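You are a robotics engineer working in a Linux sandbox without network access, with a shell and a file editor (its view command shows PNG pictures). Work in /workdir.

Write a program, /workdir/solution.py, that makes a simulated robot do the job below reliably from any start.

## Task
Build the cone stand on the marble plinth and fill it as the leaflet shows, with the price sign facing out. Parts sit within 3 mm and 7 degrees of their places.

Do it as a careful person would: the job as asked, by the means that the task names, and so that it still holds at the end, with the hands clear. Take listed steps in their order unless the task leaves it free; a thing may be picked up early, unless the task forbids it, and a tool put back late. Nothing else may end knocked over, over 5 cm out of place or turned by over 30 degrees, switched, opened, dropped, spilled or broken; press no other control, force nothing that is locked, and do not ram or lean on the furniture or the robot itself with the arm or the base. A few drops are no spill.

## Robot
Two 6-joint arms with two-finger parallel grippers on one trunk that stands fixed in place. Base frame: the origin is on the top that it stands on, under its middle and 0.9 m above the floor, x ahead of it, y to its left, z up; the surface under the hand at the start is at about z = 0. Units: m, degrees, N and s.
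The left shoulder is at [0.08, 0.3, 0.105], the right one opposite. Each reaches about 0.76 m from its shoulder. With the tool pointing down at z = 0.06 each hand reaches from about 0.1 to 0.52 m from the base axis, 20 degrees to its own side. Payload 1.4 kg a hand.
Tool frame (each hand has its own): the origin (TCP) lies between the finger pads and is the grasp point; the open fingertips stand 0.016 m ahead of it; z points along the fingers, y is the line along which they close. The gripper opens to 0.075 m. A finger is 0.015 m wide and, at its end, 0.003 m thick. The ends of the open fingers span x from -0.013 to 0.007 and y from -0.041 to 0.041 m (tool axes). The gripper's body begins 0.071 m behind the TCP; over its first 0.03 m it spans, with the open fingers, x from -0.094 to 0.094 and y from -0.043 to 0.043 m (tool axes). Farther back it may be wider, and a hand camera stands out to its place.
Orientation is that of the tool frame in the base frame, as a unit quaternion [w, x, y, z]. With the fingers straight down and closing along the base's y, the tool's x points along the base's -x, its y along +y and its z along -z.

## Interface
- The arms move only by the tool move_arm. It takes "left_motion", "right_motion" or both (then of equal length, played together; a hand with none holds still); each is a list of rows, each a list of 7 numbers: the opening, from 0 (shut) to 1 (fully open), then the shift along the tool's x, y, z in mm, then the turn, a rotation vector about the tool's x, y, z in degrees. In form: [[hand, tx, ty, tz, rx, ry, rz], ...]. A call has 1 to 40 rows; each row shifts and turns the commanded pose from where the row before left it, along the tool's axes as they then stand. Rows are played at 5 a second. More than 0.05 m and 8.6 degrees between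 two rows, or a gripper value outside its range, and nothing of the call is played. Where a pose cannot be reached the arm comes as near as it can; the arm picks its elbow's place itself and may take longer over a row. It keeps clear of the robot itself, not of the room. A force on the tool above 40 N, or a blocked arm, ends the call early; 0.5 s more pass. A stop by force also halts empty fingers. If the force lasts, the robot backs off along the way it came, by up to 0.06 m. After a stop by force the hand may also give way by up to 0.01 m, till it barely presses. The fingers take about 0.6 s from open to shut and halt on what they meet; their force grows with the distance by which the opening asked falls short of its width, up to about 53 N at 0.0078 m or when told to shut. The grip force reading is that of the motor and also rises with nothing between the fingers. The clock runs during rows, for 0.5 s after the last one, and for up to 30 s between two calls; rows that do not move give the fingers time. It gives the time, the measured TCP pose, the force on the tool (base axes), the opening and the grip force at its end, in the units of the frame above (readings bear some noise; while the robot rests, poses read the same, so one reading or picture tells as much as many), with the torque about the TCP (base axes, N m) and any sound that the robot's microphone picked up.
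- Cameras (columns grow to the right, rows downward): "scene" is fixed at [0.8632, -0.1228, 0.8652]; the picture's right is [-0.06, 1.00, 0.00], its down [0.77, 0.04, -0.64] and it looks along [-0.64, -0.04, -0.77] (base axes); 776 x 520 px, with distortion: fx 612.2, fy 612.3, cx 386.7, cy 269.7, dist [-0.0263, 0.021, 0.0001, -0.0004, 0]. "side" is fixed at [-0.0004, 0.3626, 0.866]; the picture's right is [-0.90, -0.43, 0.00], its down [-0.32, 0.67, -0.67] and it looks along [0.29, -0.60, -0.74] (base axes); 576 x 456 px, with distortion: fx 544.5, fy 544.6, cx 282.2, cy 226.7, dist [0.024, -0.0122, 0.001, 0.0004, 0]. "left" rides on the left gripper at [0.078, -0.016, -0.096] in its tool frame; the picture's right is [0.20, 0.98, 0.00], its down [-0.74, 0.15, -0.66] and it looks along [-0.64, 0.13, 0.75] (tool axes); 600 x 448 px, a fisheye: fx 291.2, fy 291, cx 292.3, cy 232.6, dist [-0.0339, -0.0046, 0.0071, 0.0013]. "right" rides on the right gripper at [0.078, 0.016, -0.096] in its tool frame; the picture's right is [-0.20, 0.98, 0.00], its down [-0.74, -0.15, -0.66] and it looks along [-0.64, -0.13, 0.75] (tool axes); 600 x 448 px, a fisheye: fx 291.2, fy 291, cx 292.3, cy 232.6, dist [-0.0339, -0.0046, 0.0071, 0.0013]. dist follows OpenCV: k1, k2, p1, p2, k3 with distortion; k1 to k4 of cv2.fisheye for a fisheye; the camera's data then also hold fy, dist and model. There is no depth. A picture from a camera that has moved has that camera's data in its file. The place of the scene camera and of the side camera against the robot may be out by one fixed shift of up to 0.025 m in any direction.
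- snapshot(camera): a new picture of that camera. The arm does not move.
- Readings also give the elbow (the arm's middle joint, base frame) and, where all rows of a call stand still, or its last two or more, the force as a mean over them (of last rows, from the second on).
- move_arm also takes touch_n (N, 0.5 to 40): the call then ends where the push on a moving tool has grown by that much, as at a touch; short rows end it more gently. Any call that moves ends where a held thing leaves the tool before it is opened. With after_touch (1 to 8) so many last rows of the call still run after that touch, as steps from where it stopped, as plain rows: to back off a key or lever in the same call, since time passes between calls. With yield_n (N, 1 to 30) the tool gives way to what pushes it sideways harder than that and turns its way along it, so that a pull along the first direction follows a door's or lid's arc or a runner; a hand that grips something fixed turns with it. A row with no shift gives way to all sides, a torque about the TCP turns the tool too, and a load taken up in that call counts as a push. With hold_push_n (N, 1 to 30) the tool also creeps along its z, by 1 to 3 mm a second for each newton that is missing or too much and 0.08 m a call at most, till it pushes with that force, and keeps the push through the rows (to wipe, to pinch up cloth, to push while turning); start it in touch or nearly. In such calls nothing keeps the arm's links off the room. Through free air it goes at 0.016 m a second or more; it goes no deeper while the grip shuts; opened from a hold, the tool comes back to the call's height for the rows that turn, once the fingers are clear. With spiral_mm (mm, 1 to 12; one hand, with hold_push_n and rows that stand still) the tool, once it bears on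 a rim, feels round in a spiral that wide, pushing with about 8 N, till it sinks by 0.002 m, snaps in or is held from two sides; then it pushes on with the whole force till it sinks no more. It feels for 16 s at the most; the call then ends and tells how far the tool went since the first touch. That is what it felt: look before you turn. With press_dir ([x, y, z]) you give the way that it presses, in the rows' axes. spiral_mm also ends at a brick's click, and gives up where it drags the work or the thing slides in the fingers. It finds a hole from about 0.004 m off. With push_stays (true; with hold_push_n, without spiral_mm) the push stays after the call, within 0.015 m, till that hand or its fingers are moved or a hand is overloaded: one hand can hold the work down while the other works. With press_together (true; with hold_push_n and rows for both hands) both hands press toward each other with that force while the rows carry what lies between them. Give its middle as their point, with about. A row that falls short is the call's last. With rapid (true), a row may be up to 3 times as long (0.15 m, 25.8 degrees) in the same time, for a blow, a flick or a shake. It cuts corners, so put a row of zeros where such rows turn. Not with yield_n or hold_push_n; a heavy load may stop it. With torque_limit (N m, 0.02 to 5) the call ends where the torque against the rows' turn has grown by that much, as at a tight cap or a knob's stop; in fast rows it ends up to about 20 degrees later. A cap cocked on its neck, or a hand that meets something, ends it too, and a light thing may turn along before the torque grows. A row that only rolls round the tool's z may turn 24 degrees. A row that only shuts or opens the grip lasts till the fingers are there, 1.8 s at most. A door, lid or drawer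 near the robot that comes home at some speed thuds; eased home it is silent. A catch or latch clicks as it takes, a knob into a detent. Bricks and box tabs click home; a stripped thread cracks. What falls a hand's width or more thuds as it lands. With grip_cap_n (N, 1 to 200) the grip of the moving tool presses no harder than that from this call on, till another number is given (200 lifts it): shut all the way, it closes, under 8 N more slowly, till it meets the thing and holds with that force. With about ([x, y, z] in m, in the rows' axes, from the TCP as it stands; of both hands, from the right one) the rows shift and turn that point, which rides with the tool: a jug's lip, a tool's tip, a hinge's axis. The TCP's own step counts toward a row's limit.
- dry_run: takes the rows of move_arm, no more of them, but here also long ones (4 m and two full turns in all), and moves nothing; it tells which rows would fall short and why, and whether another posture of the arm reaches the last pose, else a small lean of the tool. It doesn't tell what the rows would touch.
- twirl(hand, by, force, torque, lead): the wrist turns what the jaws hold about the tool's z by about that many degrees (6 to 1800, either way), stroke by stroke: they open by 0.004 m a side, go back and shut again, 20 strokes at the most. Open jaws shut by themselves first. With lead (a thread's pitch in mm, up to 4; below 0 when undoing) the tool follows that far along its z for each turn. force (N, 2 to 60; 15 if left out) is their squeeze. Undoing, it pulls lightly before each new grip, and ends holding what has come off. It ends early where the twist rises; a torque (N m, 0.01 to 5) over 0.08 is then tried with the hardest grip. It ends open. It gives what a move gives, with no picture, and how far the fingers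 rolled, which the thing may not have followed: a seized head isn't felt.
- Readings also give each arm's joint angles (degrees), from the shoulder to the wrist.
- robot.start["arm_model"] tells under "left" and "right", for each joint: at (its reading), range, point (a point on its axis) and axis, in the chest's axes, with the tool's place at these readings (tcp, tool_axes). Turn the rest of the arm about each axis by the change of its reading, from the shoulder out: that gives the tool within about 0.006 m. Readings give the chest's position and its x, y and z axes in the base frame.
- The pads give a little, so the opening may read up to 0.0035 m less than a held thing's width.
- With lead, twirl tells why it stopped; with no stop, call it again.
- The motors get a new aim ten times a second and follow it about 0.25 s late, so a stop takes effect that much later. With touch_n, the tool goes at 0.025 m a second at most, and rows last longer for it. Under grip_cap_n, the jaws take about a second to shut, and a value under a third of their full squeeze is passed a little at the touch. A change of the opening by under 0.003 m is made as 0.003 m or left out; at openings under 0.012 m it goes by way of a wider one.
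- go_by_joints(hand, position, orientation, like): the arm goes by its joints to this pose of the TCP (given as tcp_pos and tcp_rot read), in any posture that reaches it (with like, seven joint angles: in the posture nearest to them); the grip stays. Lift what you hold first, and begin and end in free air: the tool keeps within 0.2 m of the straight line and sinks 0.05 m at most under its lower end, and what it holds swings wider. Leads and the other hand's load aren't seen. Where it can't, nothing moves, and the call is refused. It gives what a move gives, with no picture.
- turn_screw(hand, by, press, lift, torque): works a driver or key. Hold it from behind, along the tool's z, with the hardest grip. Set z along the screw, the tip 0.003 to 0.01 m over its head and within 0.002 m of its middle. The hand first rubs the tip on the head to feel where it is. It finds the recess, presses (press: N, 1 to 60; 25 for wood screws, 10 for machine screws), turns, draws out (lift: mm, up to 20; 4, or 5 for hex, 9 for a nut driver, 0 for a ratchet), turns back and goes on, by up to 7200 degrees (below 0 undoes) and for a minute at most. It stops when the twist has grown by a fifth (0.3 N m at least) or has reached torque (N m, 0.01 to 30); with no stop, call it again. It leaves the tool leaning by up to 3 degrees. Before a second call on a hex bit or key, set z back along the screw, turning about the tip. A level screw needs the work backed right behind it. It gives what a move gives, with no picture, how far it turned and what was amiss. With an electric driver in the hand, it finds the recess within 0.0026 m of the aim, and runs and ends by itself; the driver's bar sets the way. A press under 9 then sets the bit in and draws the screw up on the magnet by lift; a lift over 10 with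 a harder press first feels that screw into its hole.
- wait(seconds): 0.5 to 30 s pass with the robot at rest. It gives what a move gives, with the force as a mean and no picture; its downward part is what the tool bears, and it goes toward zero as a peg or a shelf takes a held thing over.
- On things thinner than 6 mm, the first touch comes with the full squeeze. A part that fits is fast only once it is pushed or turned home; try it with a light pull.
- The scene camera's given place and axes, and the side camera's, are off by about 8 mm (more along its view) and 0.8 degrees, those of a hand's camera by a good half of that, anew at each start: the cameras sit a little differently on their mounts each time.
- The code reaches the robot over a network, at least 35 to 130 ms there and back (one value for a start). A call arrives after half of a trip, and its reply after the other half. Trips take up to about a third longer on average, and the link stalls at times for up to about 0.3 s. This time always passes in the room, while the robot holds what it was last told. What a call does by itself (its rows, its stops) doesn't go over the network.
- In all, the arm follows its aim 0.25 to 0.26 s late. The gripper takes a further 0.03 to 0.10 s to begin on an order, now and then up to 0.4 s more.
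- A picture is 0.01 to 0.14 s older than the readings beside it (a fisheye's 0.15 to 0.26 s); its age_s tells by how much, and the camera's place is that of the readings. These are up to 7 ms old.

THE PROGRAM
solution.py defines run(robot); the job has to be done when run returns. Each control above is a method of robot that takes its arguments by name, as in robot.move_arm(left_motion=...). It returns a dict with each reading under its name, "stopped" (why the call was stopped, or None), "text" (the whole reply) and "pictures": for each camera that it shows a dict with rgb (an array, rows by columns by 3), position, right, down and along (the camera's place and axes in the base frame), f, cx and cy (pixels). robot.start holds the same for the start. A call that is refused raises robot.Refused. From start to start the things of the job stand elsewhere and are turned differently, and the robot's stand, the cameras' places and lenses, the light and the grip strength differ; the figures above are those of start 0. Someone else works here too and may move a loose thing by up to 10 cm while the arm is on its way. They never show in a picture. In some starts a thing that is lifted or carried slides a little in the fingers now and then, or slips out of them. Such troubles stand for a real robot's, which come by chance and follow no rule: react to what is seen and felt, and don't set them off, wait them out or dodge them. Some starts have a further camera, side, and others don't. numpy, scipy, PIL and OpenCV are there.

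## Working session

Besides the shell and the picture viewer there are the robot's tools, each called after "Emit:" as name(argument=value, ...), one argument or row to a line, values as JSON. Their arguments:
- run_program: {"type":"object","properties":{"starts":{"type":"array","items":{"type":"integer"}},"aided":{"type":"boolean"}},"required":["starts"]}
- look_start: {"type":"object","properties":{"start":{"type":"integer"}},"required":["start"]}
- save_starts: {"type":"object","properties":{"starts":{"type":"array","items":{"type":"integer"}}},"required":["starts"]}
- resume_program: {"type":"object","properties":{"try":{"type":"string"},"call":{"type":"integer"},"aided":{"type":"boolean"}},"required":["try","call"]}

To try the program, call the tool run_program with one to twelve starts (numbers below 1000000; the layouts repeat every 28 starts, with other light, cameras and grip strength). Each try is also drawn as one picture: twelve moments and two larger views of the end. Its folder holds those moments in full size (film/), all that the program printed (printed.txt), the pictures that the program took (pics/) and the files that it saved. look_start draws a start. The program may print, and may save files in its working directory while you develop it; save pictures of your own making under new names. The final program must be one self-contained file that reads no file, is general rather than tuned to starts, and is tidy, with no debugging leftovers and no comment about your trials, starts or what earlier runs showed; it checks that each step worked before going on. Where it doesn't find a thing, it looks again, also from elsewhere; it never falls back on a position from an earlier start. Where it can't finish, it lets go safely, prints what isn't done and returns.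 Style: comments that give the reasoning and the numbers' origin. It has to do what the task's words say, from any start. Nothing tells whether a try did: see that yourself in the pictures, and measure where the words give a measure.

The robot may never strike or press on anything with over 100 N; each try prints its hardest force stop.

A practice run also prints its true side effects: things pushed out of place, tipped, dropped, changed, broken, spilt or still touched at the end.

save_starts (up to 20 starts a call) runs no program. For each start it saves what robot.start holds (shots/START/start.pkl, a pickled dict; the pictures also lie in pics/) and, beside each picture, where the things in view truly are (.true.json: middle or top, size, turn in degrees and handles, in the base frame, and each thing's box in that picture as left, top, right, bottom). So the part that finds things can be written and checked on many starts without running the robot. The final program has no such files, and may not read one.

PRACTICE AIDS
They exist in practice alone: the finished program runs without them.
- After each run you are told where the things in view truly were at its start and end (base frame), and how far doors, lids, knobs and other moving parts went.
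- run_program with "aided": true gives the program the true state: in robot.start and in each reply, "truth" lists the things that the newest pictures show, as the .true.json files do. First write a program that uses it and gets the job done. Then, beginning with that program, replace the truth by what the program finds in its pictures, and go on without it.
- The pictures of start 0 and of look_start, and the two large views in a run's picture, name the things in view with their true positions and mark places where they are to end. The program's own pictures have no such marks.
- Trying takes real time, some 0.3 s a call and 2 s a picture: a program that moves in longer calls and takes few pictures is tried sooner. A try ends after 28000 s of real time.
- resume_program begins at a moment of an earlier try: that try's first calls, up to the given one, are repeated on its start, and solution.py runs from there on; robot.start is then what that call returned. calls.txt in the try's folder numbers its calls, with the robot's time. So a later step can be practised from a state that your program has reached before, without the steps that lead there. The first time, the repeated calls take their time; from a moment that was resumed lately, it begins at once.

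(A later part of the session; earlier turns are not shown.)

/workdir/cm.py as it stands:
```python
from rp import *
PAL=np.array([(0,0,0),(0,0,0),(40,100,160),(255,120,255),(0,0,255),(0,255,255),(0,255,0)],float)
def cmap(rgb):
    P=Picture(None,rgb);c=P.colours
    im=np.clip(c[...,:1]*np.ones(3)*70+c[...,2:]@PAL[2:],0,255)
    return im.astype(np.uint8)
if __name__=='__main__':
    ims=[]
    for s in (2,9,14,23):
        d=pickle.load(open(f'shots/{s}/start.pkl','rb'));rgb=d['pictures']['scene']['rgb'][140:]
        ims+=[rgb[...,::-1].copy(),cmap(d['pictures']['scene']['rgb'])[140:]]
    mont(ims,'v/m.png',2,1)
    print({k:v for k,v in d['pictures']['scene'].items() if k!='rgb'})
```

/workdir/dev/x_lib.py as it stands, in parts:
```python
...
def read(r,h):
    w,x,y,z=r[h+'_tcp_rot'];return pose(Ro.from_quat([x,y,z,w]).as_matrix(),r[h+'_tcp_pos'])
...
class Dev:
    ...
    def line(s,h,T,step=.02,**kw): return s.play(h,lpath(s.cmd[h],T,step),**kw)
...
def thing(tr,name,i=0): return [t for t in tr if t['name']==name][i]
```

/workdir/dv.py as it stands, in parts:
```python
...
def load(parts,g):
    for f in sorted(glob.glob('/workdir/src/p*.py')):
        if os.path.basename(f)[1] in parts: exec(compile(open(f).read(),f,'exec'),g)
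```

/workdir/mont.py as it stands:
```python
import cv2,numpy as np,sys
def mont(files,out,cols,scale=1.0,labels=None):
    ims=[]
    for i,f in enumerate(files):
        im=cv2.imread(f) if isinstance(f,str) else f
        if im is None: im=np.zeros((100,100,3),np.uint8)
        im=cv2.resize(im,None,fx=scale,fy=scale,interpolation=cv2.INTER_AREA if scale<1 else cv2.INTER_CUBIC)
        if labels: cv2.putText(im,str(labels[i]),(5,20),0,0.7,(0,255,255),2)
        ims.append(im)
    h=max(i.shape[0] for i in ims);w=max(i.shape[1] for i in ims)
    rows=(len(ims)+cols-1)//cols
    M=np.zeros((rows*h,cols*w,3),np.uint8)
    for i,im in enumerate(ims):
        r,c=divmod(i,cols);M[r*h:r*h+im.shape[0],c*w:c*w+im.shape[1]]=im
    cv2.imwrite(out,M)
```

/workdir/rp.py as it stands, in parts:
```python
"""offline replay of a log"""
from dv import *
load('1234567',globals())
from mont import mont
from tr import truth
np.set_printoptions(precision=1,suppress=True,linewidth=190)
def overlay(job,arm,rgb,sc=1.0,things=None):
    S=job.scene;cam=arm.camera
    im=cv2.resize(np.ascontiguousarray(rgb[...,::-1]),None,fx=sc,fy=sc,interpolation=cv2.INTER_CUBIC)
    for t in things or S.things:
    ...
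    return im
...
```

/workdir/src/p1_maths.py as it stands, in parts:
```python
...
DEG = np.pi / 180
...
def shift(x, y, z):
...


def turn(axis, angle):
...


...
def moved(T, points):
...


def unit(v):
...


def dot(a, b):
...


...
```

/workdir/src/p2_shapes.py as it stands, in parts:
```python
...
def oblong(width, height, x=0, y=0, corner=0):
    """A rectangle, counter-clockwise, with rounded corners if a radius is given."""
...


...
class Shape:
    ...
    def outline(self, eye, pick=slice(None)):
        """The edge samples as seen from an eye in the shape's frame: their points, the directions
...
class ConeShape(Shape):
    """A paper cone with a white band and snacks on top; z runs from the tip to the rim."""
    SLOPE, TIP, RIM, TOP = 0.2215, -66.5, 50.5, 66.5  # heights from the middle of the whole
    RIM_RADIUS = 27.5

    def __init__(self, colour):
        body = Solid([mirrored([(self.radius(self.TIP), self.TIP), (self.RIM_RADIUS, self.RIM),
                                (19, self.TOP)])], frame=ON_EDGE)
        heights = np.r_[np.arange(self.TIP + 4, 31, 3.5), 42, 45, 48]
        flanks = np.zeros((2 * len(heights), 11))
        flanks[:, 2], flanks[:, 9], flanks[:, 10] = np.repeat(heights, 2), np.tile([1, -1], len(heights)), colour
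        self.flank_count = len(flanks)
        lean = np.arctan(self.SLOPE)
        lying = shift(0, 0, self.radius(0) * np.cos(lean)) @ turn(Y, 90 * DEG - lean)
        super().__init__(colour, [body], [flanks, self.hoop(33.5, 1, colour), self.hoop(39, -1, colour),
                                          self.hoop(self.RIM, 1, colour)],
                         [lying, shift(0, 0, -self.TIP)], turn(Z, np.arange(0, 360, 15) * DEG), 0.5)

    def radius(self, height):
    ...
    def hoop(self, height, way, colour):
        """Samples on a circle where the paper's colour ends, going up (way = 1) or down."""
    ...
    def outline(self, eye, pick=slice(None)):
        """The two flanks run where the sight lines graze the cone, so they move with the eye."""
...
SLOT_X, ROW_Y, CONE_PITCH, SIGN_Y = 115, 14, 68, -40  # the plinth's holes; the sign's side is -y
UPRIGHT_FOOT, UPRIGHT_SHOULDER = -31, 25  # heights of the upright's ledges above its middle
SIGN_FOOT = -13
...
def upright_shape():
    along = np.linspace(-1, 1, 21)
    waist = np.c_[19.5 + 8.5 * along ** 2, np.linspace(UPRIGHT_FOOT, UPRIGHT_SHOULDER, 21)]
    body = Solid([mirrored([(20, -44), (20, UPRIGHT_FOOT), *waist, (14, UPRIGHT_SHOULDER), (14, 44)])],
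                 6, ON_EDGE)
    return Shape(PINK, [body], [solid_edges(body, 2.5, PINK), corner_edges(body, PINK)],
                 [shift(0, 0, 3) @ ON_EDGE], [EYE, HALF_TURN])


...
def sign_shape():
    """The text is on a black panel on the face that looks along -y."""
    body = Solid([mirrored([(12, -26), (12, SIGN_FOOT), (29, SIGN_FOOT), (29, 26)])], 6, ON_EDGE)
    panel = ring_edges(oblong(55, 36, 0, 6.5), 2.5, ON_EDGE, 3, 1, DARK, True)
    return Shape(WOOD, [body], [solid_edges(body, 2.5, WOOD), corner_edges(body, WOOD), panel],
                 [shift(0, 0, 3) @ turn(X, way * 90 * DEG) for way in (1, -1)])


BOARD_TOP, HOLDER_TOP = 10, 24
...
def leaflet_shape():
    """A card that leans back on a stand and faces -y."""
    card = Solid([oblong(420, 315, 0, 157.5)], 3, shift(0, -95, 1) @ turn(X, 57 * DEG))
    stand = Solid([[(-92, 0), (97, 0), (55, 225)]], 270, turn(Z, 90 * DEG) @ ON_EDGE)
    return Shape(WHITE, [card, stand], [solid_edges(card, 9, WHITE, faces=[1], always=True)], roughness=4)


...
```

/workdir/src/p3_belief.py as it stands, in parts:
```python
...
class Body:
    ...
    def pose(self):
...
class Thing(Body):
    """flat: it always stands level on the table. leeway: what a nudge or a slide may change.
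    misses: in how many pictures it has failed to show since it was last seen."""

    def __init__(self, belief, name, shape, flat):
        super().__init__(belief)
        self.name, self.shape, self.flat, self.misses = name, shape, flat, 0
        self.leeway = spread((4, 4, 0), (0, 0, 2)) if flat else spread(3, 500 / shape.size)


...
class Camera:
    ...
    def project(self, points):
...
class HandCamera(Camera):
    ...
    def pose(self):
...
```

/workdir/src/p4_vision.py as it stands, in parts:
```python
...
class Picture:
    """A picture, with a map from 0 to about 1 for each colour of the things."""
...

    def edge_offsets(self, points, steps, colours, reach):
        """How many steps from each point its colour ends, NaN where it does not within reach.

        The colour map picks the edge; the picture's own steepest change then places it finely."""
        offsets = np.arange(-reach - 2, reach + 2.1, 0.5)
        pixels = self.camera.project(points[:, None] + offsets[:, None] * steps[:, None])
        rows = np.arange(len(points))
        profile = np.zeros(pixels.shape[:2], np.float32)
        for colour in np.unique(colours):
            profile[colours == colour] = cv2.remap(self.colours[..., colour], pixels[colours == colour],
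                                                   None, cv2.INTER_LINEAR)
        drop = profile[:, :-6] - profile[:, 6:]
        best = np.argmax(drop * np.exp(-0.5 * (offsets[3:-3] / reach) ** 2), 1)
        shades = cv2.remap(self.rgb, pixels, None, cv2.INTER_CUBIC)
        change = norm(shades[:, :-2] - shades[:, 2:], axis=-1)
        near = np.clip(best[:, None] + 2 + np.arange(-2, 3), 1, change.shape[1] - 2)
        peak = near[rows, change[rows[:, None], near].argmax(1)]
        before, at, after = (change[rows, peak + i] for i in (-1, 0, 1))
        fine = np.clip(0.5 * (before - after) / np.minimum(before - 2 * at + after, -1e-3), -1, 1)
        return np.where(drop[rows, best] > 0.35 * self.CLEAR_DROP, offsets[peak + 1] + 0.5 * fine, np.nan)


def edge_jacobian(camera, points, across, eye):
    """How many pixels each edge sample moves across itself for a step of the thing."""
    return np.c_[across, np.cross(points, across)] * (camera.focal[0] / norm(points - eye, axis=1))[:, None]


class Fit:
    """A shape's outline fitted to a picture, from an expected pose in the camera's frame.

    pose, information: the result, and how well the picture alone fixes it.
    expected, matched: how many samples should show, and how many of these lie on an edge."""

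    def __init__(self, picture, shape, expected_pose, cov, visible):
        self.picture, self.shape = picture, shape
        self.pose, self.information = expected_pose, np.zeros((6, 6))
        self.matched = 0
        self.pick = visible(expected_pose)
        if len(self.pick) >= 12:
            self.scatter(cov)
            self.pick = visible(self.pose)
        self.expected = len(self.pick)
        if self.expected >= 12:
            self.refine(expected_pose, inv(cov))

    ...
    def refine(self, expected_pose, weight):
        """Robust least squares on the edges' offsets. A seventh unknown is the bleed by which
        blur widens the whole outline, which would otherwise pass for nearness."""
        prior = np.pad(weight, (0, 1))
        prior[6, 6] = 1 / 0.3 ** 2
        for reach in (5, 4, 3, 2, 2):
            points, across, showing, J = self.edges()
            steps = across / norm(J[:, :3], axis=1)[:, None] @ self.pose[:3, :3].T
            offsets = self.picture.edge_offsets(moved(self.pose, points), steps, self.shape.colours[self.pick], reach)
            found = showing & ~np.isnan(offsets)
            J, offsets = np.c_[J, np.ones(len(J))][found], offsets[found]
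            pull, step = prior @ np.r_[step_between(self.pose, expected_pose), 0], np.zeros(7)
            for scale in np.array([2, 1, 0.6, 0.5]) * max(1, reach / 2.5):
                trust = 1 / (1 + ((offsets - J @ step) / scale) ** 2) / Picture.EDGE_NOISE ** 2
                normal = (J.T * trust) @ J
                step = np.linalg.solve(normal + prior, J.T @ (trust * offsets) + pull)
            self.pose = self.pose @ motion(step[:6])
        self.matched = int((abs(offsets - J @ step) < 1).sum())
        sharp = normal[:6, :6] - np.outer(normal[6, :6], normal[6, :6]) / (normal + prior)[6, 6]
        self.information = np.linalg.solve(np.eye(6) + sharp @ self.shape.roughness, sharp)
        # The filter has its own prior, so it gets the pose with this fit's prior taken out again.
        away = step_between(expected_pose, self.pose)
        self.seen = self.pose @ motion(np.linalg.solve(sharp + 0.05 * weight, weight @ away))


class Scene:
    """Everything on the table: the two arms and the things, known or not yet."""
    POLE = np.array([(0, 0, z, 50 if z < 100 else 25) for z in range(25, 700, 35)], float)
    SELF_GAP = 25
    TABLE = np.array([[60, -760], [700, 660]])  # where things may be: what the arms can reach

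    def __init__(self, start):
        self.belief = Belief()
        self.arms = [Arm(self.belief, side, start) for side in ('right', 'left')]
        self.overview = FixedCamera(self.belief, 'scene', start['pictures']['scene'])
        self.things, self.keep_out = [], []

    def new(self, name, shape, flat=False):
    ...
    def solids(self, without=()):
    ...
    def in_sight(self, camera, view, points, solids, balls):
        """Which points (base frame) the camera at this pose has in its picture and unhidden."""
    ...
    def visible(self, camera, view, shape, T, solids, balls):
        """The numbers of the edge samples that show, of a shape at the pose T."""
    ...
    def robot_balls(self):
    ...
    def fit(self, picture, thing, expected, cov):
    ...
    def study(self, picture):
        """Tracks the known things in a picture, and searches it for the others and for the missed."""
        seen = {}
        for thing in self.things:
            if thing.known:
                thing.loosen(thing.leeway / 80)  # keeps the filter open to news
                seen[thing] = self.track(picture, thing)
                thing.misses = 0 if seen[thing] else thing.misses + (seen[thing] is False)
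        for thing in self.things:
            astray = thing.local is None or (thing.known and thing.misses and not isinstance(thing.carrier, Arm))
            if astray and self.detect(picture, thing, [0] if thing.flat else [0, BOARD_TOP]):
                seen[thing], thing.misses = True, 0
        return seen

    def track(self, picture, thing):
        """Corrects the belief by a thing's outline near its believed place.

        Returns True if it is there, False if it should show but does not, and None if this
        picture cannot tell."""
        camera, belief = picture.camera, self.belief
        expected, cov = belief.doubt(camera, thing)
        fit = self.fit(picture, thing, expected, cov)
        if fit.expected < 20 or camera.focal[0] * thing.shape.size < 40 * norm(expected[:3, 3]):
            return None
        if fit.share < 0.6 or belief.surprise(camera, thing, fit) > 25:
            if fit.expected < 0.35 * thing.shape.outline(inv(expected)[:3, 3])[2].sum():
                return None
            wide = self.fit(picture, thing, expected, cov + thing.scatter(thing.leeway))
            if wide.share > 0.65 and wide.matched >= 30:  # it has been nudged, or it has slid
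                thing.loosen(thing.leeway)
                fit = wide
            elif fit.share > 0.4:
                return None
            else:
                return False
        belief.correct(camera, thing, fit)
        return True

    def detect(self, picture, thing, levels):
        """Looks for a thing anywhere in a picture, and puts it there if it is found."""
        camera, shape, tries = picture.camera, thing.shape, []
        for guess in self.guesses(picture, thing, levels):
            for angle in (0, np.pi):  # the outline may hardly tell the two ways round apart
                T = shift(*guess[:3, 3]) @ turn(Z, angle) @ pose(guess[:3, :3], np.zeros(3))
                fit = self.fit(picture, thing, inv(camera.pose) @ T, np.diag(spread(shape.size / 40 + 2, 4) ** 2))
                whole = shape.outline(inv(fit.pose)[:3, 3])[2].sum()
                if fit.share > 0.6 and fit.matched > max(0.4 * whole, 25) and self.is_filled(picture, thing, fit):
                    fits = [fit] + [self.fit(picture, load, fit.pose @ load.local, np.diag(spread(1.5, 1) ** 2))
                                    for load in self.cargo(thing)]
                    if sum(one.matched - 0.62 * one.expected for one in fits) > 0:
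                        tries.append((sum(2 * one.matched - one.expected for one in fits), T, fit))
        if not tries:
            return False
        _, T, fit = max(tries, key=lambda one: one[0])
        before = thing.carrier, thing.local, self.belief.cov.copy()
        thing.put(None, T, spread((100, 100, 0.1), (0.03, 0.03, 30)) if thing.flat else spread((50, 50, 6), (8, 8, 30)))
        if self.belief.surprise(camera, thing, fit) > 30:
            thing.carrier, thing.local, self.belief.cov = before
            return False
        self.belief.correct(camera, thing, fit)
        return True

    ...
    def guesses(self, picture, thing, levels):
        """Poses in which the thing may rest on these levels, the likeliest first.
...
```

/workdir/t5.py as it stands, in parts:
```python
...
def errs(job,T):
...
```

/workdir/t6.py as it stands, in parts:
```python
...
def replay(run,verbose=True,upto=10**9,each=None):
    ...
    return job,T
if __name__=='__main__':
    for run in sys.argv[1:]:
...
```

```bash
cd /workdir; python - <<'EOF'
p='src/p4_vision.py';s=open(p).read()
a=s.index("    def edge_offsets(");b=s.index("def edge_jacobian(")
s=s[:a]+'''    def edge_offsets(self, points, steps, colours, reach):
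        """How many steps from each point its edge lies (NaN if none is within reach), and
        whether its colour is there at all.

        The colour map picks the edge, or else, as for wood before wood, a sharp change of shade.
        The picture's own steepest change then places it finely."""
        offsets = np.arange(-reach - 2, reach + 2.1, 0.5)
        pixels = self.camera.project(points[:, None] + offsets[:, None] * steps[:, None])
        rows = np.arange(len(points))
        profile = np.zeros(pixels.shape[:2], np.float32)
        for colour in np.unique(colours):
            profile[colours == colour] = cv2.remap(self.colours[..., colour], pixels[colours == colour],
                                                   None, cv2.INTER_LINEAR)
        shades = cv2.remap(self.rgb, pixels, None, cv2.INTER_CUBIC)
        change = norm(shades[:, :-2] - shades[:, 2:], axis=-1)
        sharpness = change[:, 2:-2] / (norm(shades[:, 3:-3], axis=-1) + 60) * (profile[:, :-6] > 0.5)
        drop = np.maximum(profile[:, :-6] - profile[:, 6:], np.minimum(sharpness * 2.2, 0.6 * self.CLEAR_DROP + sharpness / 10))
        best = np.argmax(drop * np.exp(-0.5 * (offsets[3:-3] / reach) ** 2), 1)
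        near = np.clip(best[:, None] + 2 + np.arange(-2, 3), 1, change.shape[1] - 2)
        peak = near[rows, change[rows[:, None], near].argmax(1)]
        before, at, after = (change[rows, peak + i] for i in (-1, 0, 1))
        fine = np.clip(0.5 * (before - after) / np.minimum(before - 2 * at + after, -1e-3), -1, 1)
        found = drop[rows, best] > 0.35 * self.CLEAR_DROP
        return np.where(found, offsets[peak + 1] + 0.5 * fine, np.nan), profile[:, offsets < 0].max(1) > 0.4


'''+s[b:]
s=s.replace('''    expected, matched: how many samples should show, and how many of these lie on an edge."""''','''    expected, matched: how many samples should show, and how many of these lie on an edge.
    absent: the share of them that lacks the thing's colour."""''')
s=s.replace("        self.matched = 0\n","        self.matched, self.absent = 0, 1\n")
s=s.replace('''            offsets = self.picture.edge_offsets(moved(self.pose, points), steps, self.shape.colours[self.pick], reach)
''','''            offsets, coloured = self.picture.edge_offsets(moved(self.pose, points), steps,
                                                          self.shape.colours[self.pick], reach)
''')
s=s.replace("        self.matched = int((abs(offsets - J @ step) < 1).sum())\n","        self.matched, self.absent = int((abs(offsets - J @ step) < 1).sum()), 1 - coloured.mean()\n")
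s=s.replace("            elif fit.share > 0.4:\n","            elif fit.share > 0.5 or fit.absent < 0.3:\n")
s=s.replace("if fit.share > 0.6 and fit.matched > max(0.4 * whole, 25) and","if fit.share > (0.6 if thing.flat else 0.72) and fit.matched > max(0.4 * whole, 25) and")
open(p,'w').write(s)
EOF
cat > t7.py <<'EOF'
# shape residuals: per-sample offsets against the belief
from t6 import *
import t6
out=[]
def each(job,e,cam,rgb):
    if e['n']<40 or cam.name=='scene': return
    S=job.scene;pic=Picture(cam,rgb)
    for t in S.things:
        if not t.known: continue
        pick=S.visible(cam,cam.pose,t.shape,t.pose,S.solids([t]),S.robot_balls())
        if len(pick)<15: continue
        T=inv(cam.pose)@t.pose;eye=inv(T)[:3,3];P,ac,sh=t.shape.outline(eye,pick);J=edge_jacobian(cam,P,ac,eye);sc=norm(J[:,:3],axis=1)
        o,c=pic.edge_offsets(moved(T,P),ac/sc[:,None]@T[:3,:3].T,t.shape.colours[pick],8 if t.name=='leaflet' else 3)
        out.append((t.name,e['n'],pick,P,ac,sc,o,eye))
if __name__=='__main__':
    for run in sys.argv[2:]:
        job,T=replay(run,each=each);print(run,errs(job,T))
    pickle.dump(out,open(sys.argv[1],'wb'))
EOF
export OMP_NUM_THREADS=1 OPENBLAS_NUM_THREADS=1; (python t7.py /tmp/a.pkl 008_start0 008_start21 > /tmp/a.txt 2>&1 &  python t7.py /tmp/b.pkl 008_start5 008_start27 > /tmp/b.txt 2>&1; wait); cat /tmp/a.txt /tmp/b.txt | grep -E "DET|008|Err|File|-[0-9]+/" | cut -c1-230
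cat > t8.py <<'EOF'
import pickle,numpy as np
np.set_printoptions(precision=2,suppress=True,linewidth=170)
out=pickle.load(open('/tmp/a.pkl','rb'))+pickle.load(open('/tmp/b.pkl','rb'))
def solve(name,groups):
    rows=[o for o in out if name in o[0]]
    P,ac,sc,o=(np.concatenate([r[i] for r in rows]) for i in (3,4,5,6));pick=np.concatenate([r[2] for r in rows])
    for g,f in groups.items():
        m=f(P,pick)&~np.isnan(o)
        if m.sum()<10: continue
        A=np.c_[ac[m]*sc[m,None],np.ones(m.sum())];x=np.zeros(4)
        for s in (3,2,1,.6,.6,.6):
            w=1/(1+((o[m]-A@x)/s)**2);x=np.linalg.solve((A.T*w)@A+np.diag([.3,.3,.3,30]),A.T@(w*o[m]))
        r=o[m]-A@x;print(name,g,m.sum(),'of',f(P,pick).sum(),x,'in %.2f'%(abs(r)<1).mean(),'mad %.2f'%np.median(abs(r)))
if __name__=='__main__':
  solve('leaflet',{'left':lambda P,k:P[:,0]<-209,'right':lambda P,k:P[:,0]>209,'bottom':lambda P,k:(abs(P[:,0])<209)&(P[:,2]<20),'top':lambda P,k:(abs(P[:,0])<209)&(P[:,2]>200),
   'leftlow':lambda P,k:(P[:,0]<-209)&(P[:,2]<100),'lefthigh':lambda P,k:(P[:,0]<-209)&(P[:,2]>160),'rightlow':lambda P,k:(P[:,0]>209)&(P[:,2]<100),'righthigh':lambda P,k:(P[:,0]>209)&(P[:,2]>160)})
  solve('plinth',{'x-':lambda P,k:P[:,0]<-134,'x+':lambda P,k:P[:,0]>134,'y-':lambda P,k:P[:,1]<-57,'y+':lambda P,k:P[:,1]>57,
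   'sl-out':lambda P,k:abs(P[:,0]+118.4)<.1,'sl-in':lambda P,k:abs(P[:,0]+111.6)<.1,'sl+out':lambda P,k:abs(P[:,0]-118.4)<.1,'sl+in':lambda P,k:abs(P[:,0]-111.6)<.1,
   'sign-':lambda P,k:abs(P[:,1]+43.4)<.1,'sign+':lambda P,k:abs(P[:,1]+36.6)<.1,'hole0':lambda P,k:np.hypot(P[:,0],P[:,1]-14)<8,'hole1':lambda P,k:np.hypot(P[:,0]-68,P[:,1]-14)<8})
  solve('shelf',{'y-top':lambda P,k:(P[:,1]<-28.9)&(P[:,2]>0),'y+top':lambda P,k:(P[:,1]>28.9)&(P[:,2]>0),'y-bot':lambda P,k:(P[:,1]<-28.9)&(P[:,2]<0),'y+bot':lambda P,k:(P[:,1]>28.9)&(P[:,2]<0),
   'x-top':lambda P,k:(P[:,0]<-129)&(P[:,2]>0),'x+top':lambda P,k:(P[:,0]>129)&(P[:,2]>0),'holetop':lambda P,k:(np.hypot(P[:,0],P[:,1])<22)&(P[:,2]>0),'holebot':lambda P,k:(np.hypot(P[:,0],P[:,1])<22)&(P[:,2]<0),
   'sl-out':lambda P,k:abs(P[:,0]+118.4)<.1,'sl-in':lambda P,k:abs(P[:,0]+111.6)<.1,'sl+out':lambda P,k:abs(P[:,0]-118.4)<.1,'sl+in':lambda P,k:abs(P[:,0]-111.6)<.1})
  solve('upright',{'top':lambda P,k:P[:,2]>43.9,'tab+':lambda P,k:(P[:,0]>13.9)&(P[:,2]>25.5)&(P[:,2]<43.9),'tab-':lambda P,k:(P[:,0]<-13.9)&(P[:,2]>25.5)&(P[:,2]<43.9),'shoulder':lambda P,k:abs(P[:,2]-25)<.01,'waist+':lambda P,k:(P[:,0]>0)&(abs(P[:,2]+3)<12),'waist-':lambda P,k:(P[:,0]<0)&(abs(P[:,2]+3)<12),'hi+':lambda P,k:(P[:,0]>0)&(abs(P[:,2]-18)<6),'lo+':lambda P,k:(P[:,0]>0)&(abs(P[:,2]+24)<6)})
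  solve('sign',{'top':lambda P,k:P[:,2]>25.9,'x+':lambda P,k:P[:,0]>28.9,'x-':lambda P,k:P[:,0]<-28.9,'ptop':lambda P,k:abs(P[:,2]-24.5)<.01,'pbot':lambda P,k:abs(P[:,2]+11.5)<.01,'px+':lambda P,k:abs(P[:,0]-27.5)<.01,'px-':lambda P,k:abs(P[:,0]+27.5)<.01})
  for n in ('parts board','cone board'): solve(n,{'x-':lambda P,k:P[:,0]<-129,'x+':lambda P,k:P[:,0]>129,'y-':lambda P,k:P[:,1]<-139,'y+':lambda P,k:P[:,1]>139,'holes':lambda P,k:P[:,2]>50})
  solve(' cone',{'tip':lambda P,k:P[:,2]<-40,'mid':lambda P,k:abs(P[:,2]+10)<20,'hi':lambda P,k:abs(P[:,2]-22)<10,'h33':lambda P,k:P[:,2]==33.5,'h39':lambda P,k:P[:,2]==39,'rim':lambda P,k:P[:,2]==50.5})
EOF
python t8.py
```

```text
#13 l cobo+143/152 reco+95/102 yeco+93/98 grco+56/62 DET[boca [379.7 315.8  -0. ]]
#16 r pl+155/170 pabo+54/62 cobo+38/47 sh+58/63 seup+33/36 yeco+39/42 grco+61/77 DET[le [ 541.6 -234.5   -0. ]]
008_start0  pli 6/1        par 4/1        con 14/2       lea 14/1       red 17/1       yel 12/1       gre 17/0       bot 16/0      
#11 l pl+99/99 pabo+58/61 sh+106/109 fiup+85/88 seup+86/88 prsi?18/27 reco-18/99>15/99 grco-32/99>32/99 DET[cobo [406.7 450.8  -0. ]] DET[reco [566.  367.4  19.4]] DET[yeco [309.2 385.9  27.7]] DET[grco [582.2 559.8  15.9]]
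#15 r pl+55/55 pabo+66/71 cobo?9/41 sh+74/115 fiup+53/60 seup+51/57 prsi+126/138 reco-22/105>22/105 yeco?11/31 grco-14/59>29/57
#19 l pl+86/86 cobo+150/154 reco+81/90 yeco+97/99 grco-19/93>24/93 DET[grco [553.1 515.5  25.5]] DET[boca [385.7 611.4  -0. ]]
008_start21  pli 2/0        par 4/0        con 2/0        lea 145/-180!! red 2/0        yel 3/1        gre 2/-0       bot 3/0       
#6 r pl+112/127 cobo+124/140 reco+87/102 yeco+20/26 grco+78/102 DET[boca [670.9 202.4  -0. ]]
#9 r pl+107/114 DET[pabo [ 289.  -454.6   -0. ]]
#23 r pl+134/153 pabo+46/55 sh+99/105 prsi+18/21 DET[le [ 545.8 -234.8   -0. ]]
#96 l pl+116/116 cobo+92/100 le-9/27>7/27 reco+44/51 yeco+20/52>38/46 grco+76/90
008_start5  pli 5/1        par 11/1       con 6/1        lea 10/1       red 2/-2       yel 6/-0       gre 5/0        bot 301/0!!   
#6 r pl+132/149 cobo+101/136 reco-0/60>0/60 yeco?45/87>47/87
#12 l cobo+122/138 reco+46/50 yeco+38/39 DET[grco [274.2 144.2  70.3]] DET[boca [383.1 314.8   0. ]]
#16 r pl+125/125 pabo+68/80 cobo+46/47 sh+174/189 fiup+83/88 seup+78/88 prsi?115/138 reco+72/90 yeco+43/50 DET[le [ 541.9 -225.2    0. ]]
#57 r pl+120/120 cobo-53/113>53/115 le+101/128 yeco-45/90>40/87 grco+79/99
#82 r pl+108/108 pabo+54/54 cobo+77/119 le+65/81 sh+85/145>110/146 fiup+43/57 prsi+112/138 yeco-38/91>51/91 grco+42/58
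#124 r pl+161/162 cobo+36/38 le+20/21 yeco-42/93>48/93 grco+36/39
#130 r pl+117/131 pabo+23/24 cobo+42/61 yeco-44/93>46/96 grco+26/31
#136 r pl+95/97 pabo+60/76 cobo-49/98>49/97 sh+133/185 fiup+74/84 seup+68/75 prsi+59/74 yeco?47/84>46/78
#203 r pabo+31/32 cobo+21/22 le?49/85>53/86 sh+106/151 fiup+66/73 seup+63/81 prsi?39/74>45/73 yeco-16/82>32/80
008_start27  pli 4/0        par 3/0        con 5/0        lea 7/1        red 7/0        yel 8/1        gre 5/0        bot 5/0       
leaflet left 1117 of 1145 [ 0.27 -4.29  2.79  0.08] in 0.32 mad 1.80
leaflet right 1181 of 1206 [ 0.66 -5.63  3.66  0.56] in 0.27 mad 2.03
leaflet bottom 1799 of 1804 [ 0.   -0.82  2.15  0.02] in 0.64 mad 0.72
leaflet top 742 of 759 [  0.   -17.14   1.18   0.14] in 0.57 mad 0.76
leaflet leftlow 586 of 593 [ 0.95 -3.03  1.97  0.31] in 0.39 mad 1.36
leaflet lefthigh 299 of 311 [ 0.76 -6.7   4.35  0.  ] in 0.25 mad 2.36
leaflet rightlow 519 of 526 [ 1.13 -3.77  2.45  0.36] in 0.31 mad 1.68
leaflet righthigh 357 of 367 [-0.36 -8.62  5.6   0.45] in 0.28 mad 2.00
plinth x- 790 of 841 [-0.05  0.    0.13  0.27] in 0.98 mad 0.18
plinth x+ 528 of 552 [ 0.22 -0.    0.09  0.19] in 0.98 mad 0.16
plinth y- 1719 of 1790 [-0.25  0.01  0.02  0.35] in 0.98 mad 0.15
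plinth y+ 1624 of 1674 [-0.37  0.04  0.01  0.33] in 1.00 mad 0.17
plinth sl-out 645 of 646 [0.12 0.   0.02 0.18] in 1.00 mad 0.19
plinth sl-in 730 of 734 [-0.23  0.    0.12  0.14] in 0.99 mad 0.19
plinth sl+out 474 of 481 [-0.26  0.   -0.01  0.12] in 0.99 mad 0.19
plinth sl+in 427 of 429 [ 0.56  0.    0.11 -0.02] in 0.98 mad 0.21
plinth sign- 324 of 324 [ 0.    0.45 -0.19 -0.09] in 0.98 mad 0.22
plinth sign+ 390 of 392 [ 0.   -0.4   0.15 -0.01] in 0.95 mad 0.20
plinth hole0 606 of 606 [-0.06  0.01 -0.    0.33] in 0.99 mad 0.19
plinth hole1 483 of 484 [0.01 0.01 0.02 0.34] in 0.99 mad 0.18
shelf y-top 1522 of 1528 [-0.   -0.11 -0.08  0.27] in 0.99 mad 0.15
shelf y+top 901 of 942 [ 0.    0.26  0.25 -0.19] in 0.96 mad 0.18
shelf y-bot 840 of 935 [ 0.    0.03 -0.56  0.07] in 0.76 mad 0.35
shelf y+bot 1483 of 1489 [ 0.    0.08 -0.2   0.23] in 0.97 mad 0.17
shelf x-top 366 of 374 [-0.27 -0.32  0.18  0.06] in 1.00 mad 0.15
shelf x+top 362 of 439 [ 0.41 -0.36 -0.12  0.12] in 0.83 mad 0.21
shelf holetop 614 of 617 [ 0.12 -0.08  0.01  0.32] in 0.93 mad 0.20
shelf holebot 482 of 520 [-0.06  0.32 -0.3   0.04] in 0.69 mad 0.44
shelf sl-out 303 of 303 [ 0.12  0.   -0.13  0.04] in 0.97 mad 0.18
shelf sl-in 405 of 408 [-0.35 -0.28  0.1   0.06] in 0.96 mad 0.20
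shelf sl+out 344 of 349 [-0.11  0.    0.13  0.09] in 0.90 mad 0.24
shelf sl+in 293 of 298 [ 0.49  0.    0.01 -0.01] in 0.93 mad 0.25
upright top 1478 of 1484 [ 0.1  -0.04 -0.38 -0.15] in 0.84 mad 0.39
upright tab+ 779 of 789 [ 0.02 -0.08  0.    0.01] in 0.88 mad 0.28
upright tab- 686 of 691 [-0.07 -0.03  0.    0.09] in 0.92 mad 0.26
upright shoulder 1268 of 1276 [-0.02  0.03  0.59  0.07] in 0.87 mad 0.30
upright waist+ 1169 of 1179 [-0.28  0.06  0.38  0.06] in 0.90 mad 0.28
upright waist- 1163 of 1171 [ 0.21  0.03  0.51 -0.03] in 0.95 mad 0.25
upright hi+ 581 of 586 [-0.11  0.   -0.03  0.02] in 0.93 mad 0.26
upright lo+ 568 of 575 [ 0.39  0.06 -0.21  0.03] in 0.86 mad 0.31
sign top 1386 of 1434 [-0.08 -0.21  0.07 -0.15] in 0.71 mad 0.35
sign x+ 898 of 1009 [-0.09  0.52  0.02 -0.25] in 0.72 mad 0.51
sign x- 934 of 964 [ 0.24  0.38  0.31 -0.27] in 0.71 mad 0.55
sign ptop 1028 of 1040 [ 0.    0.1  -0.2  -0.18] in 0.96 mad 0.27
sign pbot 1039 of 1042 [ 0.   -0.06  0.31  0.09] in 0.89 mad 0.27
sign px+ 673 of 699 [-0.33 -0.3   0.   -0.01] in 0.86 mad 0.30
sign px- 642 of 662 [ 0.19 -0.13  0.   -0.05] in 0.90 mad 0.26
parts board x- 1531 of 1569 [ 0.15  0.    0.05 -0.28] in 0.88 mad 0.28
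parts board x+ 801 of 816 [-0.29  0.   -0.36 -0.23] in 0.88 mad 0.38
parts board y- 969 of 1100 [ 0.    0.02 -0.04 -0.38] in 0.89 mad 0.27
parts board y+ 883 of 977 [ 0.   -0.03 -0.61 -0.22] in 0.92 mad 0.32
cone board x- 1120 of 1133 [ 0.27  0.   -0.36 -0.24] in 0.92 mad 0.31
cone board x+ 1724 of 1738 [-0.35  0.   -0.3  -0.14] in 0.87 mad 0.30
cone board y- 1295 of 1345 [ 0.   -0.    0.13 -0.39] in 0.78 mad 0.50
cone board y+ 615 of 640 [ 0.   -0.85 -0.34 -0.01] in 0.93 mad 0.29
cone board holes 3509 of 3762 [-0.02 -0.23  0.21 -0.2 ] in 0.93 mad 0.32
 cone tip 1977 of 2089 [ 0.57  0.02 -2.85 -0.18] in 0.76 mad 0.51
 cone mid 3484 of 3670 [ 0.24  0.01 -2.1  -0.13] in 0.80 mad 0.45
 cone hi 1486 of 1667 [ 0.16  0.03 -1.9  -0.14] in 0.74 mad 0.51
 cone h33 1758 of 1904 [-0.24 -0.03  0.49 -0.3 ] in 0.90 mad 0.32
 cone h39 1783 of 1923 [-0.16  0.09 -0.09 -0.51] in 0.93 mad 0.29
 cone rim 1809 of 1944 [ 0.38 -0.03 -0.35  0.15] in 0.84 mad 0.43
```

```bash
cd /workdir; python - <<'EOF'
p='src/p2_shapes.py';s=open(p).read()
s=s.replace("SLOPE, TIP, RIM, TOP = 0.2215,","SLOPE, TIP, RIM, TOP = 0.222,").replace("RIM_RADIUS = 27.5","RIM_RADIUS = 28")
s=s.replace("UPRIGHT_FOOT, UPRIGHT_SHOULDER = -31, 25","UPRIGHT_FOOT, UPRIGHT_SHOULDER = -30.5, 25.5").replace("19.5 + 8.5 * along","19.3 + 8.7 * along").replace("(20, -44)","(20, -43.5)").replace("(14, 44)","(14, 43.5)")
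s=s.replace("oblong(55, 36, 0, 6.5)","oblong(54.5, 35.5, 0, 6.5)").replace("self.hoop(33.5, 1","self.hoop(34, 1")
s=s.replace("oblong(420, 315, 0, 157.5)], 3, shift(0, -95, 1) @ turn(X, 57 * DEG))","oblong(420, 304, 0, 152)], 3, shift(0, -95.5, 3) @ turn(X, 60 * DEG))")
s=s.replace("(55, 225)]]","(40, 225)]]")
open(p,'w').write(s)
p='src/p4_vision.py';s=open(p).read()
s=s.replace("[700, 660]","[640, 660]")
s=s.replace('''                thing.misses = 0 if seen[thing] else thing.misses + (seen[thing] is False)
''','''                thing.misses = 0 if seen[thing] else thing.misses + (seen[thing] is False)
                thing.confirmed |= bool(seen[thing])
''')
s=s.replace('''            astray = thing.local is None or (thing.known and thing.misses and not isinstance(thing.carrier, Arm))
            if astray and self.detect(picture, thing, [0] if thing.flat else [0, BOARD_TOP]):
                seen[thing], thing.misses = True, 0
''','''            astray = thing.misses or not (thing.confirmed or thing.carrier)
            if astray and not isinstance(thing.carrier, Arm) and self.detect(picture, thing):
                seen[thing], thing.misses, thing.confirmed = True, 0, False
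''')
s=s.replace("def detect(self, picture, thing, levels):","def detect(self, picture, thing):").replace("self.guesses(picture, thing, levels):","self.guesses(picture, thing, [0] if thing.flat else [0, BOARD_TOP]):")
open(p,'w').write(s)
p='src/p3_belief.py';s=open(p).read()
s=s.replace('''    misses: in how many pictures it has failed to show since it was last seen."""''','''    misses: in how many pictures it has failed to show since it was last seen.
    confirmed: a second picture has shown it where it was found."""''')
s=s.replace("        self.name, self.shape, self.flat, self.misses = name, shape, flat, 0\n","        self.name, self.shape, self.flat = name, shape, flat\n        self.misses, self.confirmed = 0, False\n")
open(p,'w').write(s)
EOF
cat > t9.py <<'EOF'
from t6 import *
from cm import cmap
ims=[];want=set(map(int,sys.argv[2:]))
def each(job,e,cam,rgb):
    if e['n'] in want: ims.extend([overlay(job,type('A',(),dict(camera=cam)),rgb),cmap(rgb)])
replay(sys.argv[1],False,max(want),each)
mont(ims,'v/m.png',4 if len(ims)>4 else 2,.8 if len(ims)>4 else 1.2)
EOF
export OMP_NUM_THREADS=1 OPENBLAS_NUM_THREADS=1; (python t7.py /tmp/a.pkl 008_start0 008_start21 008_start5 > /tmp/a.txt 2>&1 &  python t9.py 008_start27 57 82 124 136; wait); cp /tmp/a.pkl /tmp/b.pkl;  cat /tmp/a.txt | grep -E "DET|008|Err|File|-[0-9]+/" | cut -c1-230; python t8.py | grep -E "leaflet| cone|upright"
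```

```text
#10 r pabo+77/86 sh+189/194 fiup+61/64 seup+52/58 prsi+126/138 DET[boca [ 596.1 -207.2   -0. ]]
#13 l cobo+142/151 reco+101/102 yeco+94/97 grco+59/61 DET[boca [381.3 315.4  -0. ]]
#16 r pl+155/170 pabo+58/62 cobo+36/47 sh+57/65 seup+34/38 yeco+39/42 grco+59/77 DET[le [ 536.8 -240.4   -0. ]]
#19 l cobo+105/113 reco+65/77 grco+59/71 boca?40/40 DET[boca [378.4 317.8  -0. ]]
#51 r pabo+35/37 sh+174/176 fiup+71/90 seup+57/62 prsi+114/138 DET[boca [ 498.2 -748.2    0. ]]
#76 l pl+49/50 pabo+24/29 cobo+112/129 le+141/146 sh+49/51 prsi?36/68 reco+90/99 yeco+33/54 grco+73/83 boca?3/26 DET[boca [367.5 317.2  -0. ]]
008_start0  pli 6/1        par 3/1        con 14/2       lea 10/1       red 17/1       yel 12/1       gre 17/0       bot 17/0      
#6 r pl+167/170 pabo+55/73 sh+133/193 fiup+76/82 seup+82/87 prsi+83/86 reco-5/45>8/28 grco-8/75>7/74 DET[le [551.7  68.6  -0. ]]
#11 l pl+170/170 pabo+87/92 le+57/64 sh+180/190>181/189 fiup+81/87 seup+85/87 prsi?120/138 reco-7/102>17/99 grco-33/99>32/99 DET[cobo [407.  450.5  -0. ]] DET[reco [555.1 367.6  25.9]] DET[yeco [308.  385.1  28.1]] DET[grco [581.5
#15 r pl+164/170 pabo+86/91 cobo?14/58 le+101/104 sh+99/115 fiup+45/56 seup+54/62 prsi+126/138 reco-21/48>22/46 yeco?27/50>27/44 grco-12/35>14/37
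#19 l pl+107/107 cobo+150/153 le+33/33 reco+82/90 yeco+97/102 grco-15/93>26/88 DET[grco [552.8 516.   25.5]] DET[boca [385.7 610.9  -0. ]]
#26 r pl+138/142 le+35/35 reco+44/50 yeco-30/65>28/64 DET[yeco [228.4 538.6  24.4]]
#38 r pl+112/126 pabo+55/65 cobo?23/44 le+51/51 sh+115/169 fiup+70/80 seup+78/83 prsi+90/109 DET[yeco [308.  427.7  15.7]]
#46 r pl+122/125 pabo+67/75 cobo?45/87>47/87 le+55/55 sh+128/191 fiup+57/80 seup+71/85 prsi+98/116 reco+37/42 yeco-48/96>61/99 DET[yeco [308.7 425.2  16.2]]
#93 l pl+43/45 cobo+47/53 le+24/27 reco+36/44 yeco-29/60>34/60
#111 r pl+100/101 pabo-18/42>17/41 le+64/64 sh+79/95 fiup+54/58 seup+78/93 reco+32/49
008_start21  pli 2/0        par 3/0        con 3/0        lea 4/0        red 2/0        yel 3/1        gre 3/-0       bot 4/0       
#6 r pl+111/126 cobo+124/140 reco+88/99 yeco+20/27 grco+71/102 boca?20/21 DET[boca [157.6 560.4  -0. ]]
#9 r pl+107/114 DET[pabo [ 289.  -453.8   -0. ]]
#12 l cobo+135/146 reco+35/37 yeco+85/87 grco+72/93 boca?9/40 DET[boca [389.  318.4  -0. ]]
#16 r pl+93/93 cobo+91/109 sh+39/46 reco+91/102 yeco+20/25 grco?29/49>30/49 DET[le [ 539.4 -243.     0. ]]
#20 l cobo+75/81 yeco+71/87 grco?24/43>27/46 boca?39/40 DET[boca [392.4 317.5  -0. ]]
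#40 r pl+138/147 cobo+98/116 reco+95/99 yeco+20/24 grco+63/76 DET[boca [169.6 481.7   0. ]]
#47 r cobo+117/123 reco+90/93 yeco+50/58 grco+20/23 DET[boca [391.1 316.6  -0. ]]
008_start5  pli 6/1        par 13/1       con 8/1        lea 14/1       red 6/0        yel 8/-0       gre 8/0        bot 11/0      
leaflet left 1710 of 1736 [ 0.48 -0.32  0.18  0.52] in 0.78 mad 0.43
leaflet right 1590 of 1608 [ 1.15 -0.87  0.5   0.11] in 0.85 mad 0.34
leaflet bottom 2850 of 2870 [0.   0.06 2.08 0.62] in 0.93 mad 0.28
leaflet top 974 of 978 [ 0.   -2.08 -0.76  0.06] in 0.80 mad 0.24
leaflet leftlow 978 of 996 [ 0.44 -0.46  0.27  0.47] in 0.78 mad 0.39
leaflet lefthigh 366 of 372 [-0.38 -0.23  0.13  0.16] in 0.79 mad 0.44
leaflet rightlow 716 of 716 [ 0.93 -0.76  0.44  0.22] in 0.81 mad 0.36
leaflet righthigh 494 of 510 [ 1.38 -0.98  0.57 -0.02] in 0.88 mad 0.27
upright tab+ 1086 of 1094 [-0.02 -0.06 -0.57  0.04] in 0.90 mad 0.25
upright tab- 1152 of 1162 [-0.03  0.   -0.4   0.08] in 0.90 mad 0.27
upright waist+ 1616 of 1632 [-0.2   0.04  0.14  0.07] in 0.91 mad 0.23
upright waist- 1638 of 1644 [ 0.13  0.02  0.16 -0.03] in 0.95 mad 0.22
upright hi+ 802 of 802 [0.15 0.02 0.1  0.02] in 0.91 mad 0.22
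upright lo+ 794 of 808 [ 0.59  0.1  -0.82  0.04] in 0.86 mad 0.28
 cone tip 2652 of 2704 [ 0.49  0.04 -1.49 -0.05] in 0.82 mad 0.39
 cone mid 4310 of 4510 [ 0.24  0.02 -0.76 -0.03] in 0.85 mad 0.34
 cone hi 1944 of 2148 [ 0.1   0.02 -0.26 -0.04] in 0.80 mad 0.36
 cone h39 2612 of 2816 [-0.22  0.11  0.16 -0.3 ] in 0.93 mad 0.23
 cone rim 2744 of 2922 [ 0.46 -0.08 -0.23  0.09] in 0.87 mad 0.34
```

View /workdir/v/m.png

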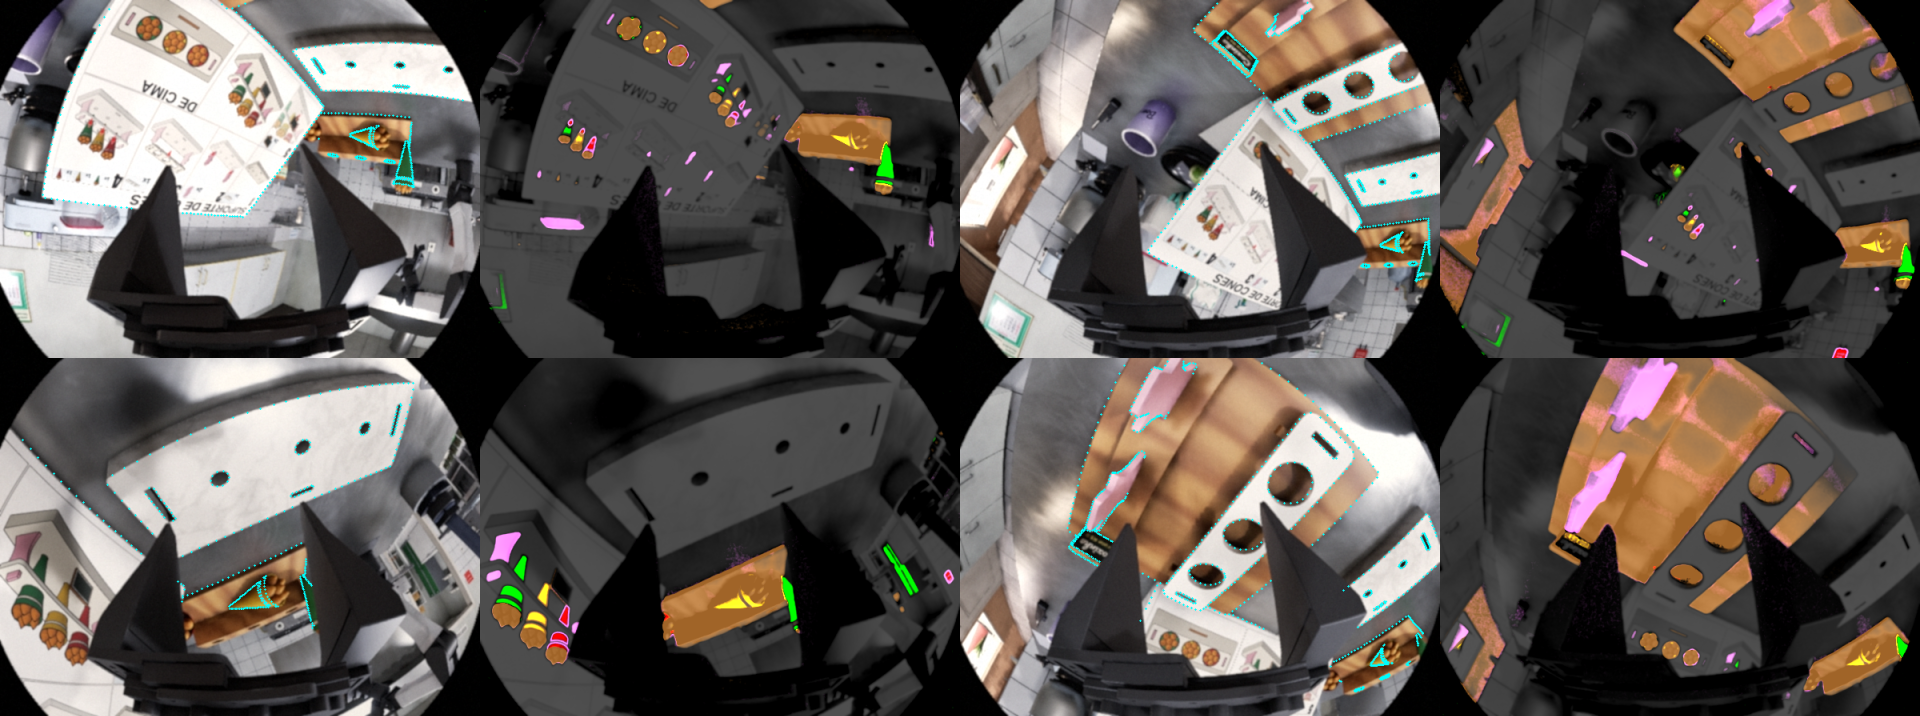

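```bash
cd /workdir; cat > t10.py <<'EOF'
from t6 import *
D={}
def each(job,e,cam,rgb):
    if e['n']<60: return
    S=job.scene;pic=Picture(cam,rgb);sm=cv2.GaussianBlur(pic.rgb,(0,0),.7);rng=np.random.default_rng(0);level=max(np.percentile(sm.min(2),93),150)
    for t in S.things:
        if not t.known or norm(t.pose[:3,3]-cam.pose[:3,3])>600: continue
        if t in job.cones:
            h=rng.uniform(-45,28,300);a=rng.uniform(0,7,300);n=np.c_[np.cos(a),np.sin(a),0*a];P=n*t.shape.radius(h)[:,None]+h[:,None]*Z
            eye=(inv(t.pose)@cam.pose)[:3,3];P=P[dot(unit(eye-P),n)>.5]
        elif 'board' in t.name: P=np.c_[rng.uniform(-120,120,(100,2)),np.full(100,10.5)]
        elif 'upright' in t.name: P=np.c_[rng.uniform(-14,14,60),np.zeros(60),rng.uniform(-20,20,60)]
        else: continue
        W=moved(t.pose,P);sol=[(so,fr) for so,fr in S.solids([t])]+[(so,t.pose@so.frame) for so in t.shape.solids[1:]]
        W=W[S.in_sight(cam,cam.pose,W,sol,S.robot_balls())]
        uv=np.rint(cam.project(moved(inv(cam.pose),W))).astype(int);c=sm[uv[:,1],uv[:,0]]
        D.setdefault(t.name.split()[0] if t in job.cones else t.name.split()[1],[]).append(np.c_[c/(c.max(1)+8)[:,None],c.max(1)/level])
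for run in sys.argv[2:]: replay(run,False,each=each)
pickle.dump(D,open(sys.argv[1],'wb'))
EOF
export OMP_NUM_THREADS=1 OPENBLAS_NUM_THREADS=1; (python t10.py /tmp/a.pkl 008_start0 008_start21 &  python t10.py /tmp/b.pkl 008_start5 008_start27; wait)
python - <<'EOF'
import pickle,numpy as np,cv2
from mont import mont
A,B=pickle.load(open('/tmp/a.pkl','rb')),pickle.load(open('/tmp/b.pkl','rb'))
col={'board':(40,100,160),'red':(0,0,255),'yellow':(0,255,255),'green':(0,255,0),'upright':(255,120,255)}
im=np.zeros((800,1000,3),np.uint8)
for v in np.arange(-1,1.01,.1):
    cv2.line(im,(int(450+v*600),0),(int(450+v*600),800),(60,60,60));cv2.line(im,(0,int(600-v*700)),(1000,int(600-v*700)),(60,60,60))
    cv2.putText(im,'%.1f'%v,(int(450+v*600),795),0,.4,(255,255,255));cv2.putText(im,'%.1f'%v,(0,int(600-v*700)),0,.4,(255,255,255))
for k,c in col.items():
    d=np.vstack(A[k]+B[k]);d=d[np.random.permutation(len(d))[:5000]]
    for r,g,b,l in d: cv2.circle(im,(int(450+(r-g)*600),int(600-(g-b)*700)),1,c if l>.3 else tuple(x//2 for x in c),-1)
cv2.imwrite('v/m.png',im)
EOF
```

```text
(no output)
```

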